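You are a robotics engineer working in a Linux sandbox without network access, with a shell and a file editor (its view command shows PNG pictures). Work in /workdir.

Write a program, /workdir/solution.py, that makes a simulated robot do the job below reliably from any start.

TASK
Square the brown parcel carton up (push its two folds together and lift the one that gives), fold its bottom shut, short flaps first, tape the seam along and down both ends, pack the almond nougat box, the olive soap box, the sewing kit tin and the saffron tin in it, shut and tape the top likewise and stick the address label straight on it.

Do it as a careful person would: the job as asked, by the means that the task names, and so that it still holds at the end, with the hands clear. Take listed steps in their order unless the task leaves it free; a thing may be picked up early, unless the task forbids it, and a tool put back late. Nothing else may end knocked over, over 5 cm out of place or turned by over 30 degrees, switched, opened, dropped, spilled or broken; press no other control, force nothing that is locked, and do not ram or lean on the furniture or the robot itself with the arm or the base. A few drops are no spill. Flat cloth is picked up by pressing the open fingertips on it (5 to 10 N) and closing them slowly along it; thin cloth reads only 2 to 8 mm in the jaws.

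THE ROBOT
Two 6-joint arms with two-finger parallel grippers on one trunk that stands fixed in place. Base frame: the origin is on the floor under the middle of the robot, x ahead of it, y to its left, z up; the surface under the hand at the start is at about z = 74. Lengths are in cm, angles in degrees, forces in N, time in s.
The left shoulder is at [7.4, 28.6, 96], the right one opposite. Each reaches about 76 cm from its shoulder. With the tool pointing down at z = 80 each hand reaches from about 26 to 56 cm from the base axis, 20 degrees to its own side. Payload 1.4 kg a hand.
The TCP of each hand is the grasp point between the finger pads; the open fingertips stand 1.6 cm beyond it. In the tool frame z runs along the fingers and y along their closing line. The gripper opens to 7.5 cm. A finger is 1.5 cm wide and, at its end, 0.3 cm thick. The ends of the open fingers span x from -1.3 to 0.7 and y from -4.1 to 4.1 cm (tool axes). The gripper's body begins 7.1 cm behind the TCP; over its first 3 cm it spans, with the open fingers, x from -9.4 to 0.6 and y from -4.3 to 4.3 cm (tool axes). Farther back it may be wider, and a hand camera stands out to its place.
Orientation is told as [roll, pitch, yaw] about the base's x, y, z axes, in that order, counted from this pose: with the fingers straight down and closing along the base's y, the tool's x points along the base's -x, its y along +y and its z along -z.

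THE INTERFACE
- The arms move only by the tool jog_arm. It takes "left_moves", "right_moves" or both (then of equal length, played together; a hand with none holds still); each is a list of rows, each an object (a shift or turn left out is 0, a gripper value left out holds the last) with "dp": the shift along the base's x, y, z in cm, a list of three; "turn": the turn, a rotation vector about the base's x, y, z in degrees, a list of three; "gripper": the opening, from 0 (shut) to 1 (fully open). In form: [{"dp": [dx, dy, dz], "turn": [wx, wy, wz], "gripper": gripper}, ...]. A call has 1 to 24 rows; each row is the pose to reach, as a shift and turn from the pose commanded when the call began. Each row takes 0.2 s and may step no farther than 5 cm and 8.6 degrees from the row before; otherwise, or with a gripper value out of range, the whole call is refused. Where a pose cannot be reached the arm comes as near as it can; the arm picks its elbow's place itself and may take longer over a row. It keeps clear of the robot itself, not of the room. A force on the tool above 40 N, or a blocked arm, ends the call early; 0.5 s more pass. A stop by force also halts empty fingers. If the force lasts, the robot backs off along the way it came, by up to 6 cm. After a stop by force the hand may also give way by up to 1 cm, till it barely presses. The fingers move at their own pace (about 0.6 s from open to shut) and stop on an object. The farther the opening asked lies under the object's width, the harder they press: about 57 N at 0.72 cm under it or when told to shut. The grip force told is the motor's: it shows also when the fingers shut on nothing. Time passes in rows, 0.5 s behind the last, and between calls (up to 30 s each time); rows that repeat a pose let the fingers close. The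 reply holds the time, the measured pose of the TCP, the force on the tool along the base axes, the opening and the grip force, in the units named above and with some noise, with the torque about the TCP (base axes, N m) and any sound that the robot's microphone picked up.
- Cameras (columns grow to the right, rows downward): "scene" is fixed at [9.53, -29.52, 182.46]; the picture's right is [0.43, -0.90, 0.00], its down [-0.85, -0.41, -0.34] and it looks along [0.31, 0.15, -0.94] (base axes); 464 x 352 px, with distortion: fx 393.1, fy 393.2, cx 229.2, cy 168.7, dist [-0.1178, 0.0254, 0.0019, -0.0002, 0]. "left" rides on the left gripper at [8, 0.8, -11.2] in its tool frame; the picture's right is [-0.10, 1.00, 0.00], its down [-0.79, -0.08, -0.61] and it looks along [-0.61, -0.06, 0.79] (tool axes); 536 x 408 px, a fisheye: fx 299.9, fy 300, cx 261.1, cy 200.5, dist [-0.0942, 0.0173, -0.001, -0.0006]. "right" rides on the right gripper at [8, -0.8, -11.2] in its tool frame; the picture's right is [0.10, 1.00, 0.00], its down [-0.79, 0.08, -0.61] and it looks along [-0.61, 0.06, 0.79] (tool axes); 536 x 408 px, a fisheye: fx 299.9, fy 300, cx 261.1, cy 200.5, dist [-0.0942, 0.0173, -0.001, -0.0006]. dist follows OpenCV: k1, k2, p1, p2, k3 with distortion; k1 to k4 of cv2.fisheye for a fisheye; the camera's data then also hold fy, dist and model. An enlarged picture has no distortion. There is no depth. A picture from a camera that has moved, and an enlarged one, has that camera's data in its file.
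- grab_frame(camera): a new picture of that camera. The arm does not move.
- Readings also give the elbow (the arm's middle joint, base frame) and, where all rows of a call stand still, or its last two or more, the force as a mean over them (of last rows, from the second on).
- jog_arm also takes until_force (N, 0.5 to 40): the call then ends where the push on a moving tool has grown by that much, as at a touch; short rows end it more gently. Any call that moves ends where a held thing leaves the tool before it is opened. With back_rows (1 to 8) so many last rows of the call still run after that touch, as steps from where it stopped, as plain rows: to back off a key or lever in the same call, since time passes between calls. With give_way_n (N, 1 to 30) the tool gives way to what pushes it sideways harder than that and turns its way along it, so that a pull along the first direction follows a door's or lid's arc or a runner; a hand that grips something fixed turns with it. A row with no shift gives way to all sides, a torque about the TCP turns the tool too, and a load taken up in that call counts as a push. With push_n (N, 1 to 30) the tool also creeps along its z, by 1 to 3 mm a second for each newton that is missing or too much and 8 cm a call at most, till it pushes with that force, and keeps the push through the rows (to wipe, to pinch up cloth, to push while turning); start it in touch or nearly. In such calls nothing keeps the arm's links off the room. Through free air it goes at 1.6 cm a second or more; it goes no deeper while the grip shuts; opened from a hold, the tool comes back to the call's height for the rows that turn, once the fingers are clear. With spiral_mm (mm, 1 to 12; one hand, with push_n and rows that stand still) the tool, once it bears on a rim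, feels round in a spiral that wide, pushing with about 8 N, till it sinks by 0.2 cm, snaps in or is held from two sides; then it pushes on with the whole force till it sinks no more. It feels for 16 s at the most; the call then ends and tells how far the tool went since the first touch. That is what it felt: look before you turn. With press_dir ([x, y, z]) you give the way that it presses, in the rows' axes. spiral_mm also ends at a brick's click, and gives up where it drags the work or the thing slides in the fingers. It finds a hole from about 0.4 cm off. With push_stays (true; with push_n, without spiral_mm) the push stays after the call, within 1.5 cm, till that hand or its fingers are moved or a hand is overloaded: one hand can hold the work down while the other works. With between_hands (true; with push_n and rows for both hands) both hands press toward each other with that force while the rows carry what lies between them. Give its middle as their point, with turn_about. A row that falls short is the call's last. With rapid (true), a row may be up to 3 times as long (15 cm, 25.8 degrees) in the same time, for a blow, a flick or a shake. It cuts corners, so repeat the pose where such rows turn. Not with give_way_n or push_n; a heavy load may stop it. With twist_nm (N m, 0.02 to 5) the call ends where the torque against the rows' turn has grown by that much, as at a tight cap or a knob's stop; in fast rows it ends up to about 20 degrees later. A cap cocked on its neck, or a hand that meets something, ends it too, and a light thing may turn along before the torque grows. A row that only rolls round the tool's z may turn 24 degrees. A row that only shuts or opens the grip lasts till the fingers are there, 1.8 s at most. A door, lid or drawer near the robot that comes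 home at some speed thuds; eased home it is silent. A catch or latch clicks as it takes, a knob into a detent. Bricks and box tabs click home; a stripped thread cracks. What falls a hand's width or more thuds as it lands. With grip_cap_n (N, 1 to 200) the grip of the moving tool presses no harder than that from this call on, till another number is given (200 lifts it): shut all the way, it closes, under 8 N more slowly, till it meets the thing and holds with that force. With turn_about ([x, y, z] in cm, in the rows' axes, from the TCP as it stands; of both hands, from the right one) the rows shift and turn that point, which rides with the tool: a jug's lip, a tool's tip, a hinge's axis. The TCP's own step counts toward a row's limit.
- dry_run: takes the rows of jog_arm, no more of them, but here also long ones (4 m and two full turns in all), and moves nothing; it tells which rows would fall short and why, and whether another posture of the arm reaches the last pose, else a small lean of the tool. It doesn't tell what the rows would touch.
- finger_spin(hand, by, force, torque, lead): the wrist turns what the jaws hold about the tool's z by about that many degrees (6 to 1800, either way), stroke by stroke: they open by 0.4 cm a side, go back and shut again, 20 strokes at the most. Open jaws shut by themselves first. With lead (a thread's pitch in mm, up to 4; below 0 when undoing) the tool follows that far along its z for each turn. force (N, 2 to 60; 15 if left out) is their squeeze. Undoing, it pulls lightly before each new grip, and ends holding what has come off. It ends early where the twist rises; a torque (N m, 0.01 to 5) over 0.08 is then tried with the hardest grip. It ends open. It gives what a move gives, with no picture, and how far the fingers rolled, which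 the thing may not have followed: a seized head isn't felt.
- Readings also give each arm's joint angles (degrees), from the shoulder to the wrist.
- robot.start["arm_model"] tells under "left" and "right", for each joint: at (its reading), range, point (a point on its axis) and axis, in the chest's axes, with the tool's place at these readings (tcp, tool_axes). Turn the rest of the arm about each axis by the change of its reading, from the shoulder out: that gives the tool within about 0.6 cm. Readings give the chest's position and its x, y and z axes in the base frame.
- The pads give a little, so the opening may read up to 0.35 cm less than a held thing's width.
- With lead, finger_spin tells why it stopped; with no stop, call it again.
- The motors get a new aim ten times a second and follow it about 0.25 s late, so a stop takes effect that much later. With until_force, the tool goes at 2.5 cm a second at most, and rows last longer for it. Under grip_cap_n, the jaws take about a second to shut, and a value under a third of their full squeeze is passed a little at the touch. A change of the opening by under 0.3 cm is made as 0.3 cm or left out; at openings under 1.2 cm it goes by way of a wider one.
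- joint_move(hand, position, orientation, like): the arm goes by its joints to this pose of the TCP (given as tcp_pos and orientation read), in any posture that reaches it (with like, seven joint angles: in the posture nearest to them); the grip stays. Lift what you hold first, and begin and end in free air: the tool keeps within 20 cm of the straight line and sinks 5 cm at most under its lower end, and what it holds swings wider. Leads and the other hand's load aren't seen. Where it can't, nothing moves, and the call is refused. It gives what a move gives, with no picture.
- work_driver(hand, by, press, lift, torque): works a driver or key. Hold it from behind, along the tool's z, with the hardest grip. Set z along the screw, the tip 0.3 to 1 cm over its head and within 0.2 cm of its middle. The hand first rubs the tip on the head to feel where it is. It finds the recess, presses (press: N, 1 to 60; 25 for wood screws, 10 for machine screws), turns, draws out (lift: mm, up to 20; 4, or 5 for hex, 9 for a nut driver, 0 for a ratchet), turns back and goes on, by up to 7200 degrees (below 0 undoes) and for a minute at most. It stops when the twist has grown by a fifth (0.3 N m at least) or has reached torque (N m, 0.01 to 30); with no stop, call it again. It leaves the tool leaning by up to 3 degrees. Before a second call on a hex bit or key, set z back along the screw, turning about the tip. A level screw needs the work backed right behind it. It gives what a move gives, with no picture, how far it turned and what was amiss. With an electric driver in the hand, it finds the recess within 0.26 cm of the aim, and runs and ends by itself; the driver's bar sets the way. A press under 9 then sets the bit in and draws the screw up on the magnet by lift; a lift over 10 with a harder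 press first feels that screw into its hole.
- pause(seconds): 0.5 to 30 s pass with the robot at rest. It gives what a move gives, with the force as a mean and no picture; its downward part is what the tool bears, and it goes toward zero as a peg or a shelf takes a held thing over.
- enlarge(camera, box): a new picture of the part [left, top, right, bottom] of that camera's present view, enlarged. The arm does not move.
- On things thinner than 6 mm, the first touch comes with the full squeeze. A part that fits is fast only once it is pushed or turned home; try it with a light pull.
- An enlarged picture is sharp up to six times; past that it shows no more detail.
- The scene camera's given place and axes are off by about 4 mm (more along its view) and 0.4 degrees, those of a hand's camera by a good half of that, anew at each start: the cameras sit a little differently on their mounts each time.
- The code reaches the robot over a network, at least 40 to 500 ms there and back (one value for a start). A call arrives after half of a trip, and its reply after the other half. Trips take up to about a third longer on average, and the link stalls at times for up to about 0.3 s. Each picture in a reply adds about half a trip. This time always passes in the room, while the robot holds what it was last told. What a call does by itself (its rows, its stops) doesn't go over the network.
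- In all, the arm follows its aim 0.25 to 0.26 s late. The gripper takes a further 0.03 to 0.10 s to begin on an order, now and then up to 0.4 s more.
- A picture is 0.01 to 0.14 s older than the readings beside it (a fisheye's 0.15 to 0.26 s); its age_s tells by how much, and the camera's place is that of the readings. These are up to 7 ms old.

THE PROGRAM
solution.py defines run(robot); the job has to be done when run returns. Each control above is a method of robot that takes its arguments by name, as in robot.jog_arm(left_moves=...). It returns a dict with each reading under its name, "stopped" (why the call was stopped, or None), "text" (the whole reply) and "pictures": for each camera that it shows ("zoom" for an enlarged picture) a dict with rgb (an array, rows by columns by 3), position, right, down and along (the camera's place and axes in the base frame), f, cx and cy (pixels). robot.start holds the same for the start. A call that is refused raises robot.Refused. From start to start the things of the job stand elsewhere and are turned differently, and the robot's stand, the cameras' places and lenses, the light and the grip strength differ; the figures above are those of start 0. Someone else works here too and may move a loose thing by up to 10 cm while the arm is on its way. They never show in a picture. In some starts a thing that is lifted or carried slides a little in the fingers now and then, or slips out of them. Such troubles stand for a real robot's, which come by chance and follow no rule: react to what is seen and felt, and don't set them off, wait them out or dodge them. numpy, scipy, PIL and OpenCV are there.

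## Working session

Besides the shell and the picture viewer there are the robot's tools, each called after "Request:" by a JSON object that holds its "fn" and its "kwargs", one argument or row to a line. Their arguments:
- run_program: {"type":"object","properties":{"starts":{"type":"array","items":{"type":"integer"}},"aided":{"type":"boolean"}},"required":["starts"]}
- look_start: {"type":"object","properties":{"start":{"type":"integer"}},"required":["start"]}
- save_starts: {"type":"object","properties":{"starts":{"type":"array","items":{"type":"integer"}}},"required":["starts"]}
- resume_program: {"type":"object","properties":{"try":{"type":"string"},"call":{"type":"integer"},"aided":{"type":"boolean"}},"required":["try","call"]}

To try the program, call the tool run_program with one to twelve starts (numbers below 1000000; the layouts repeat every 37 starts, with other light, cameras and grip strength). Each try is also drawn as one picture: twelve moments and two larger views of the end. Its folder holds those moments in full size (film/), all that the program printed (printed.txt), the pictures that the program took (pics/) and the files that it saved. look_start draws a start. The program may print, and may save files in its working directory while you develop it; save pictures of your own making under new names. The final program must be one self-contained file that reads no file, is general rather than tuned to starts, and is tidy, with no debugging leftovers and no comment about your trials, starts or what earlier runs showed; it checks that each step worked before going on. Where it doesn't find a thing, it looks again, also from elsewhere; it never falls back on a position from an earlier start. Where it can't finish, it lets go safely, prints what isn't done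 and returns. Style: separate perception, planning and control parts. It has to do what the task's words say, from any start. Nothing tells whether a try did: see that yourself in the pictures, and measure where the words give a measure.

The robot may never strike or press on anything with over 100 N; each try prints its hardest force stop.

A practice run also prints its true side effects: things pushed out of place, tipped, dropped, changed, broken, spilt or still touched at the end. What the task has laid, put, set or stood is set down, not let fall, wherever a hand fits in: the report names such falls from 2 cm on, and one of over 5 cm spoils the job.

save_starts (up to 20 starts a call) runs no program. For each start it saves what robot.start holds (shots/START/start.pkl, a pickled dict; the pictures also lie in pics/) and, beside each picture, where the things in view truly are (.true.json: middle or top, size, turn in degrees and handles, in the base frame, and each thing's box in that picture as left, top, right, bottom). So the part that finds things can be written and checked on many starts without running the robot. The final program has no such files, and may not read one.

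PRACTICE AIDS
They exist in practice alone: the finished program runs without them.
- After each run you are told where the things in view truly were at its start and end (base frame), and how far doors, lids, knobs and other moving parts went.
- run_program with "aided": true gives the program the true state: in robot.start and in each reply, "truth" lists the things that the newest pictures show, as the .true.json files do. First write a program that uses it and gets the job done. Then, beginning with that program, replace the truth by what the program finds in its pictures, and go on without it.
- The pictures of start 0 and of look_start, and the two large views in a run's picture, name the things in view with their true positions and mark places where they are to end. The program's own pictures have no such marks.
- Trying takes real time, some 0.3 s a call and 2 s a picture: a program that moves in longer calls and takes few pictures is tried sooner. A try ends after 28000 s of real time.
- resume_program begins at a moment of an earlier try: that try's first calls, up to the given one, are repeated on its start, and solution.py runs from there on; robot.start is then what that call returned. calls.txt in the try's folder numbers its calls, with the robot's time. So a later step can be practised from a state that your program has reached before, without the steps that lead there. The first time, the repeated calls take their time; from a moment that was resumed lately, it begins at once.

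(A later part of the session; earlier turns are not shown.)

```bash
cd /workdir && ls src && wc -l src/*.py && cat mk.sh && cat res.py
```

```text
camera.py
cheat.py
control.py
dev.py
dev0.py
e_flap.py
e_gun.py
e_roll.py
e_sq.py
e_square.py
e_tip.py
e_up.py
geom.py
pack.py
plan.py
see.py
skills.py
sq.py
strokes.py
tape.py
   56 src/camera.py
   92 src/cheat.py
  150 src/control.py
   65 src/dev.py
  203 src/dev0.py
   19 src/e_flap.py
   25 src/e_gun.py
   13 src/e_roll.py
   28 src/e_sq.py
   35 src/e_square.py
   15 src/e_tip.py
   22 src/e_up.py
  198 src/geom.py
   61 src/pack.py
  236 src/plan.py
   45 src/see.py
  143 src/skills.py
  116 src/sq.py
  106 src/strokes.py
  174 src/tape.py
 1802 total
#!/bin/bash
# experiment build: library + dev + extra files + stdin
cd /workdir; cat src/geom.py src/camera.py src/see.py src/plan.py src/control.py src/dev.py src/cheat.py src/strokes.py src/sq.py src/skills.py src/tape.py src/pack.py "$@" - > solution.py
python3 -m py_compile solution.py
import sys,glob,pickle
# res.py run call [roomrun] -> prints code that restores the commanded poses and the room
run=sorted(glob.glob(f'/workdir/runs/{sys.argv[1]}*'))[-1]; n=int(sys.argv[2])
L=[e for e in pickle.load(open(run+'/log.pkl','rb')) if e[0]<=n]
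print(f"N0={n}\nAIM0=",{h:T.round(6).tolist() for h,T in L[-1][1].items()} if L else None)
s=run.split('_')[-1]; rs=sorted(glob.glob(f'/workdir/runs/*_{s}/room.pkl'))
if rs: print('ROOM=pickle.loads(',pickle.dumps(pickle.load(open(rs[-1],'rb'))),')')
```

```bash
cd /workdir && cat src/geom.py src/camera.py src/plan.py
```

```text
import itertools
import math

import cv2
import numpy as np
from scipy import ndimage, optimize
from scipy.sparse.csgraph import dijkstra
from scipy.spatial.distance import cdist
from scipy.spatial.transform import Rotation

# ======================================================================================
# Geometry: poses are 4x4 matrices in the base frame, lengths in cm, angles in degrees
# ======================================================================================

TABLE = 74.0
EX, EY, EZ = np.eye(3)
TOOL_DOWN = np.diag([-1.0, 1.0, -1.0])
HANDS = ("left", "right")


def vec(*v):
    return np.array(v, float)


def unit(v):
    v = np.asarray(v, float)
    return v / math.sqrt(v @ v)


def sind(a):
    return np.sin(np.radians(a))


def cosd(a):
    return np.cos(np.radians(a))


def wrap(a, period=360.0):
    return (a + period / 2) % period - period / 2


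def rot(axis, angle):
    x, y, z = unit(axis)
    c, s = math.cos(math.radians(angle)), math.sin(math.radians(angle))
    v = 1 - c
    return np.array([[c + x * x * v, x * y * v - z * s, x * z * v + y * s],
                     [y * x * v + z * s, c + y * y * v, y * z * v - x * s],
                     [z * x * v - y * s, z * y * v + x * s, c + z * z * v]])


def from_rotvec(w):
    return Rotation.from_rotvec(w, degrees=True).as_matrix()


def rotvec(R):
    return Rotation.from_matrix(R).as_rotvec(degrees=True)


def pose(p=(0, 0, 0), R=np.eye(3)):
    T = np.eye(4)
    T[:3, :3], T[:3, 3] = R, p
    return T


def inv(T):
    return pose(-T[:3, :3].T @ T[:3, 3], T[:3, :3].T)


def apply(T, points):
    return np.asarray(points, float) @ T[:3, :3].T + T[:3, 3]


def shifted(T, d):
    return pose(T[:3, 3] + np.asarray(d, float), T[:3, :3])


def turn_about(point, axis, angle):
    R = rot(axis, angle)
    return pose(np.asarray(point, float) - R @ np.asarray(point, float), R)


def blend(A, B, s):
    w = rotvec(B[:3, :3] @ A[:3, :3].T)
    return pose(A[:3, 3] + s * (B[:3, 3] - A[:3, 3]), from_rotvec(s * w) @ A[:3, :3])


def apart(A, B):
    """Distance and angle between two poses."""
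    return np.linalg.norm(A[:3, 3] - B[:3, 3]), np.linalg.norm(rotvec(B[:3, :3] @ A[:3, :3].T))


def tool_axes(z, y):
    """Tool orientation with the fingers along z, closing as nearly along y as they can."""
    z = unit(z)
    y = unit(np.asarray(y, float) - z * (z @ np.asarray(y, float)))
    return np.column_stack([np.cross(y, z), y, z])


def down(yaw=0.0, lean=0.0, side=0.0):
    """Fingers down at this yaw; lean swings them away from the camera's side, side to the left."""
    return rot(EZ, yaw) @ rot(EX, side) @ rot(EY, -lean) @ TOOL_DOWN


def yaw_of(v):
    return math.degrees(math.atan2(v[1], v[0]))


def heading(yaw):
    return vec(cosd(yaw), sind(yaw), 0.0)


# ======================================================================================
# Arm kinematics. Joints: base yaw, shoulder, elbow, wrist pitch, wrist yaw, roll
# ======================================================================================

ARM_FOOT = {"left": vec(6, 30, 96), "right": vec(6, -30, 96)}
MIRROR = {"left": -1.0, "right": 1.0}
JOINT_LOW = vec(-148, -88, 2, -88, 2, -118)
JOINT_HIGH = vec(173, 118, 175, 88, 178, 118)
SHOULDER_OUT, UPPER_ARM, FOREARM, WRIST_LINK = 2.0, 26.4, (24.5, 6.0), 7.4
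WRIST_TO_TCP = vec(4.4, 0.0, 16.63)
FLANGE_AXES = np.array([[0.0, 0, 1], [0, 1, 0], [-1, 0, 0]])


def arm_frames(hand, q):
    """Frames at the foot, shoulder, elbow, wrist pitch joint, wrist centre and TCP."""
    m = MIRROR[hand]
    foot = pose(ARM_FOOT[hand], rot(EZ, m * q[0]))
    shoulder = foot @ pose((SHOULDER_OUT, 0, 0), rot(EY, q[1]))
    elbow = shoulder @ pose((0, 0, UPPER_ARM), rot(EY, q[2] - 90))
    pitch = elbow @ pose((FOREARM[0], 0, FOREARM[1]), rot(EY, q[3]))
    wrist = pitch @ pose((WRIST_LINK, 0, 0), rot(EZ, -m * (q[4] - 90)))
    tcp = wrist @ pose(R=rot(EX, m * q[5]) @ FLANGE_AXES) @ pose(WRIST_TO_TCP)
    return foot, shoulder, elbow, pitch, wrist, tcp


def joints_for(hand, T):
    """Elbow-up joint angles for a TCP pose and their least distance to a limit (below 0: out of reach)."""
    m = MIRROR[hand]
    w = T[:3, 3] - T[:3, :3] @ WRIST_TO_TCP - ARM_FOOT[hand]
    a = math.atan2(w[1], w[0])
    c, s = math.cos(a), math.sin(a)
    R = np.array([[c, s, 0], [-s, c, 0], [0, 0, 1]]) @ T[:3, :3]
    z = R[:, 2]
    swing = math.asin(max(-1.0, min(1.0, z[1])))
    phi = math.atan2(-z[2], z[0])
    if phi < -math.pi / 2:
        phi += 2 * math.pi
    up = vec(math.sin(phi), 0, math.cos(phi))
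    roll = math.atan2(R[:, 1] @ up, -R[:, 0] @ up)
    r = math.hypot(w[0], w[1]) - SHOULDER_OUT - WRIST_LINK * math.cos(phi)
    h = w[2] + WRIST_LINK * math.sin(phi)
    fore, d = math.hypot(*FOREARM), math.hypot(r, h)
    spare = UPPER_ARM + fore - d
    bend = math.acos(max(-1.0, min(1.0, (d * d - UPPER_ARM ** 2 - fore ** 2) / (2 * UPPER_ARM * fore))))
    q2 = math.atan2(r, h) - math.atan2(fore * math.sin(bend), UPPER_ARM + fore * math.cos(bend))
    q3 = bend + math.atan2(FOREARM[1], FOREARM[0])
    q = np.degrees([m * a, q2, q3, phi - q2 - q3 + math.pi / 2, math.pi / 2 - m * swing, m * roll])
    return q, min(np.min(q - JOINT_LOW), np.min(JOINT_HIGH - q), spare * 6.0)


def reach(hand, T):
    return joints_for(hand, T)[1]


JOINT_STIFFNESS = vec(80, 80, 80, 10, 10, 10)


def jacobian(hand, q):
    """Maps joint turns (rad) to the TCP's shift (m) and turn (rad)."""
    m = MIRROR[hand]
    foot, shoulder, elbow, pitch, wrist, tcp = arm_frames(hand, q)
    joints = [(foot, m * EZ), (shoulder, EY), (elbow, EY), (pitch, EY), (wrist, -m * EZ), (wrist, m * EX)]
    J = np.zeros((6, 6))
    for i, (T, a) in enumerate(joints):
        J[3:, i] = T[:3, :3] @ a
        J[:3, i] = np.cross(J[3:, i], tcp[:3, 3] - T[:3, 3]) / 100
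    return J


def exerting(hand, T, loads):
    """The pose to command so that the soft arm stands at T while it exerts these (force, point) loads."""
    if not loads:
        return T
    q = joints_for(hand, T)[0]
    wrench = sum(np.concatenate([force, np.cross((point - T[:3, 3]) / 100, force)]) for force, point in loads)
    bent = q + np.degrees(jacobian(hand, q).T @ wrench / JOINT_STIFFNESS)
    return arm_frames(hand, bent)[-1] @ inv(arm_frames(hand, q)[-1]) @ T


def pressing(hand, T, force, point=None):
    return exerting(hand, T, [(np.asarray(force, float), T[:3, 3] if point is None else np.asarray(point, float))])


def joint_path(hand, A, B, count=12):
    """Poses from A to B along which every joint turns steadily."""
    qa, qb = joints_for(hand, A)[0], joints_for(hand, B)[0]
    return [arm_frames(hand, qa + (qb - qa) * k / count)[-1] for k in range(1, count)] + [B]


# ======================================================================================
# Perception
# ======================================================================================

class Camera:
    """A picture with its camera model."""

    def __init__(self, data):
        self.rgb = np.asarray(data["rgb"], np.uint8) if "rgb" in data else None
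        self.T = pose(data["position"], Rotation.from_matrix(
            np.column_stack([data["right"], data["down"], data["along"]])).as_matrix())
        self.f = vec(data["f"], data.get("fy", data["f"]))
        self.c = vec(data["cx"], data["cy"])
        self.dist = np.array(data.get("dist", [0.0] * 5), float)
        self.fisheye = data.get("model") == "fisheye"

    def project(self, points):
        p = apply(inv(self.T), points)
        k = self.dist
        if self.fisheye:
            r = np.maximum(np.hypot(p[..., 0], p[..., 1]), 1e-9)
            t = np.minimum(np.arctan2(r, p[..., 2]), 1.6)
            t2 = t * t
            xy = p[..., :2] * (t * (1 + t2 * (k[0] + t2 * (k[1] + t2 * (k[2] + t2 * k[3])))) / r)[..., None]
        else:
            z = np.maximum(p[..., 2], 1e-3)
            x, y = p[..., 0] / z, p[..., 1] / z
            r2 = np.minimum(x * x + y * y, 1.5)
            s = 1 + r2 * (k[0] + r2 * (k[1] + r2 * k[4]))
            xy = np.stack([x * s + 2 * k[2] * x * y + k[3] * (r2 + 2 * x * x),
                           y * s + k[2] * (r2 + 2 * y * y) + 2 * k[3] * x * y], -1)
        return xy * self.f + self.c

    def rays(self, pixels):
        pixels = np.asarray(pixels, float)
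        xy = (pixels - self.c) / self.f
        k = self.dist
        if self.fisheye:
            r = np.maximum(np.linalg.norm(xy, axis=-1), 1e-9)
            t = r.copy()
            for _ in range(12):
                t2 = t * t
                t = np.minimum(r / (1 + t2 * (k[0] + t2 * (k[1] + t2 * (k[2] + t2 * k[3])))), 1.6)
            d = np.concatenate([xy * (np.sin(t) / r)[..., None], np.cos(t)[..., None]], -1)
        else:
            K = np.eye(3)
            xy = cv2.undistortPoints(xy.reshape(-1, 1, 2), K, k).reshape(xy.shape)
            d = np.concatenate([xy, np.ones_like(xy[..., :1])], -1)
            d /= np.linalg.norm(d, axis=-1, keepdims=True)
        return d @ self.T[:3, :3].T

    def on_plane(self, pixels, z):
        d = self.rays(pixels)
        return self.T[:3, 3] + d * ((z - self.T[2, 3]) / d[..., 2])[..., None]


# ======================================================================================
# Planning: the robot is a set of balls (x, y, z, radius), the room a set of blocks
# ======================================================================================

FINGER_END = np.array([(x, y, 1.6) for x in (-1.3, 0.7) for y in (-0.3, 0.3)])
FINGER = ((1.6, -1.3, 0.2), (0.0, -1.8, 0.6), (-1.5, -2.5, 1.2), (-3.5, -4.5, 1.8), (-5.5, -7.3, 2.4))  # z, x, thickness
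HAND_BODY = np.array(
    [(x, y, -8.6, 1.5) for x in (-7.9, -4.4, -0.9) for y in (-2.8, 0, 2.8)]
    + [(x, y, -7.2, 0.1) for x in (-9.3, -7, -4.4, -2, 0.5) for y in (-4.2, 4.2)]
    + [(-9.3, y, -7.2, 0.1) for y in (-2, 0, 2)]
    + [(-4.4, 0, -12.5, 3.7), (-4.4, 0, -16.6, 3.7), (1, 0, -12, 1.7), (4, 0, -12, 1.5), (8, 0, -11.7, 2.0)])
WRIST_BODY = np.array([(7.4, 0, 6.5, 3.0), (0, 0, 0, 3.7)] + [(9.8, y, z, 0.5) for y in (-2.4, 2.4) for z in (6.5, 9)])
UPPER_ARM_BODY = np.array([(0, 0, z, 4.2) for z in (0, 7, 14, 20, 26.4)])
FOREARM_BODY = np.array([(x, 0, 6, 3.7) for x in (3, 7, 11, 15, 20, 24.5)])


def block(T, size):
    return T, np.asarray(size, float) / 2


def span(low, high):
    return block(pose((vec(*low) + vec(*high)) / 2), vec(*high) - vec(*low))


def placed(T, balls):
    return np.column_stack([apply(T, balls[:, :3]), balls[:, 3]])


def finger_balls(opening, tips):
    return np.array([(x, side * (opening / 2 + thick), z, 0.1) for z, back, thick in FINGER[0 if tips else 2:]
                     for x in (0.6, back / 2, back) for side in (-1, 1)])


class Body:
    """One arm with its hand at some opening, and whatever it holds (balls in the tool frame)."""

    def __init__(self, hand, opening=0.0, held=None, tips=True):
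        self.hand = hand
        self.tool = np.vstack([finger_balls(opening, tips), HAND_BODY] + ([] if held is None else [held]))

    def at_joints(self, q):
        _, shoulder, elbow, pitch, _, tcp = arm_frames(self.hand, q)
        return np.vstack([placed(tcp, self.tool), placed(pitch, WRIST_BODY), placed(elbow, FOREARM_BODY),
                          placed(shoulder, UPPER_ARM_BODY)])

    def at(self, T):
        return self.at_joints(joints_for(self.hand, T)[0])


class Obstacles:
    """Blocks, and the balls of the other arm, to keep clear of."""

    def __init__(self, blocks, balls=None):
        self.middles = np.array([T[:3, 3] for T, _ in blocks])
        self.axes = np.array([T[:3, :3] for T, _ in blocks])
        self.halves = np.array([half for _, half in blocks])
        self.balls = balls

    def gap(self, balls):
        d = np.abs((balls[None, :, :3] - self.middles[:, None]) @ self.axes) - self.halves[:, None]
        least = (np.linalg.norm(np.maximum(d, 0), axis=2) + np.minimum(d.max(axis=2), 0) - balls[:, 3]).min()
        return least if self.balls is None else min(least, arms_gap(balls, self.balls))


def arms_gap(A, B):
    return (cdist(A[:, :3], B[:, :3]) - A[:, 3:] - B[:, 3]).min() - 1.0


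def margin(body, stroke, enough=-99.0):
    """The least room (cm) that a stroke of (pose, obstacles) leaves to them and to the arm's limits."""
    solved = [joints_for(body.hand, T) for T, _ in stroke]
    least = min(spare for _, spare in solved) / 4
    for (q, _), (_, obstacles) in zip(solved, stroke):
        if least < enough:
            break
        least = min(least, obstacles.gap(body.at_joints(q)))
    return least


def best_of(body, options, stroke, ample=1.5):
    """Of (cost, choice) options the choice whose stroke leaves most room for the least cost, and that room."""
    score, found = -99.0, (None, -99.0)
    for cost, choice in sorted(options, key=lambda option: option[0]):
        if ample - cost <= score:
            break
        room = margin(body, stroke(choice), score + cost)
        if min(room, ample) - cost > score:
            score, found = min(room, ample) - cost, (choice, room)
    return found


def touching(point, R, push):
    """TCP pose with the foremost corner of the shut fingertips, along push, at this point."""
    ahead = FINGER_END @ (R.T @ np.asarray(push, float))
    weight = np.exp(6 * (ahead - ahead.max()) / np.linalg.norm(push))
    return pose(np.asarray(point, float) - R @ (weight @ FINGER_END / weight.sum()), R)


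def tip_at(point, R):
    return pose(np.asarray(point, float) - R @ FINGER_END.mean(axis=0), R)


def pushing(hand, point, R, push, force):
    """Command that has the shut fingertips push along push with this force at this point."""
    return pressing(hand, touching(point, R, push), force * unit(push), point)


def joint_line(qa, qb, every):
    n = max(1, math.ceil(np.abs((qb - qa) * vec(1.6, 1.5, 1.2, 1, 1, 0.8)).max() / every))
    return [qa + (qb - qa) * k / n for k in range(1, n + 1)]


def rest_pose(hand):
    """Folded up, where the arm hides little of the table."""
    return pose((24, 29, 108), down(0, 30)) if hand == "left" else pose((18, -50, 106), down(-55, 30))


def route(body, A, B, obstacles):
    """Joint way points from A to B through free air, and the room by which the way falls short."""
    hand = body.hand
    poses = [A, B]
    for T in (A, B):
        back = T @ pose((0, 0, -7))
        poses += [back, shifted(T, 6 * EZ), shifted(T, 13 * EZ), shifted(back, 10 * EZ), shifted(T, 22 * EZ)]
    side = -MIRROR[hand]
    poses += [rest_pose(hand)] + [pose((x, side * y, z), down(side * (y - 30), lean))
                                  for x, y, z, lean in ((36, 28, 100, 10), (38, 26, 112, 55), (42, 8, 112, 55))]
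    solved = [joints_for(hand, T) for T in poses]
    nodes = [np.clip(q, JOINT_LOW, JOINT_HIGH) for k, (q, spare) in enumerate(solved) if k < 2 or spare > 1]
    ends = [(T[:3, 3], obstacles.gap(body.at_joints(q))) for T, q in zip((A, B), nodes)]

    def lack(qa, qb):
        worst = 0.0
        for q in joint_line(qa, qb, 4.0):
            tcp = arm_frames(hand, q)[-1][:3, 3]
            wanted = min([2.5] + [gap - 0.4 + 0.12 * np.linalg.norm(tcp - p) for p, gap in ends])
            worst = max(worst, wanted - obstacles.gap(body.at_joints(q)))
        return worst

    lacks = {}
    costs = np.array([[np.abs(qa - qb).max() + 0.3 * np.abs(qa - qb).sum() + 5 for qb in nodes] for qa in nodes])
    while True:
        before = dijkstra(costs, indices=0, return_predecessors=True)[1]
        way = [1]
        while way[0] != 0:
            way.insert(0, before[way[0]])
        edges = list(zip(way, way[1:]))
        unknown = [edge for edge in edges if edge not in lacks]
        if not unknown:
            return [nodes[k] for k in way], max(lacks[edge] for edge in edges)
        for i, j in unknown:
            lacks[i, j] = lacks[j, i] = lack(nodes[i], nodes[j])
            costs[i, j] = costs[j, i] = costs[i, j] + 400 * lacks[i, j] + 1000 * (lacks[i, j] > 1)


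# --------------------------------------------------------------------------------------
# The things of the job
# --------------------------------------------------------------------------------------

LONG, SHORT, WALL, FLAP, CARD = 24.35, 17.35, 10.1, 8.5, 0.35
SIDES = {"left": (EY, LONG), "right": (-EY, LONG), "far": (EX, SHORT), "near": (-EX, SHORT)}


class Carton:
    """The squared carton. Its frame lies amid the walls, y along the long ones, z along the tube.

    upper and lower hold how far the flaps at its +z and -z ends are folded in (90: shut)."""

    def __init__(self, T, upper=0.0, lower=0.0):
        self.T = T
        self.upper, self.lower = dict.fromkeys(SIDES, upper), dict.fromkeys(SIDES, lower)

    @property
    def yaw(self):
        return yaw_of(self.T[:3, 1]) - 90

    def moved(self, T):
        other = Carton(T)
        other.upper, other.lower = dict(self.upper), dict(self.lower)
        return other

    def shut(self):
        other = self.moved(self.T)
        other.upper = dict.fromkeys(SIDES, 90)
        return other

    def outward(self, side):
        return self.T[:3, :3] @ SIDES[side][0]

    def flap_frame(self, side, angle, end=1):
        """Frame on a flap's crease: z along the flap, x out of its outer face."""
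        out, across = SIDES[side]
        x, z = out * cosd(angle) + end * EZ * sind(angle), end * EZ * cosd(angle) - out * sind(angle)
        lift = CARD * (side in ("near", "far"))
        return self.T @ pose(out * across / 2 + end * EZ * (WALL / 2 + lift), np.column_stack([x, np.cross(z, x), z]))

    def blocks(self, without=()):
        found = []
        for side, (out, across) in SIDES.items():
            width = LONG + SHORT - across
            wall = self.flap_frame(side, 0)
            found.append(block(pose(apply(self.T, out * across / 2), wall[:3, :3]), (CARD, width, WALL)))
            for end, angles in ((1, self.upper), (-1, self.lower)):
                if end < 0 or side not in without:
                    middle = self.flap_frame(side, angles[side], end) @ pose((0, 0, FLAP / 2))
                    found.append(block(middle, (CARD, width, FLAP)))
        return found


def carton_pose(x, y, yaw, tilt=90.0, legs=FLAP):
    """The carton on the table: lying with its +z end to the robot (tilt 0), standing (90), or between."""
    below = WALL / 2 + legs
    height = (SHORT + CARD) / 2 * abs(cosd(tilt)) + below * sind(tilt)
    return pose((x, y, TABLE + height), rot(EZ, yaw) @ rot(EY, tilt - 90))


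class Room:
    """What is known to stand around: lists of blocks by name, and the carton."""

    def __init__(self):
        self.things = {"table": [span((17, -120, 60), (120, 80, TABLE))],
                       "trunk": [span((-20, -52, 60), (15.5, 52, 85)), span((-20, -5, 60), (-1, 5, 170))],
                       "wall": [span((-40, 42, 60), (120, 90, 170))]}
        self.carton = None

    def blocks(self, without=()):
        found = [b for name, blocks in self.things.items() if name not in without for b in blocks]
        if self.carton is not None and "carton" not in without:
            found += self.carton.blocks(without)
        return found

    def around(self, carton, without=(), balls=None):
        """Obstacles with the carton at another place."""
        return Obstacles(self.blocks(("carton", *without)) + carton.blocks(without), balls)
```

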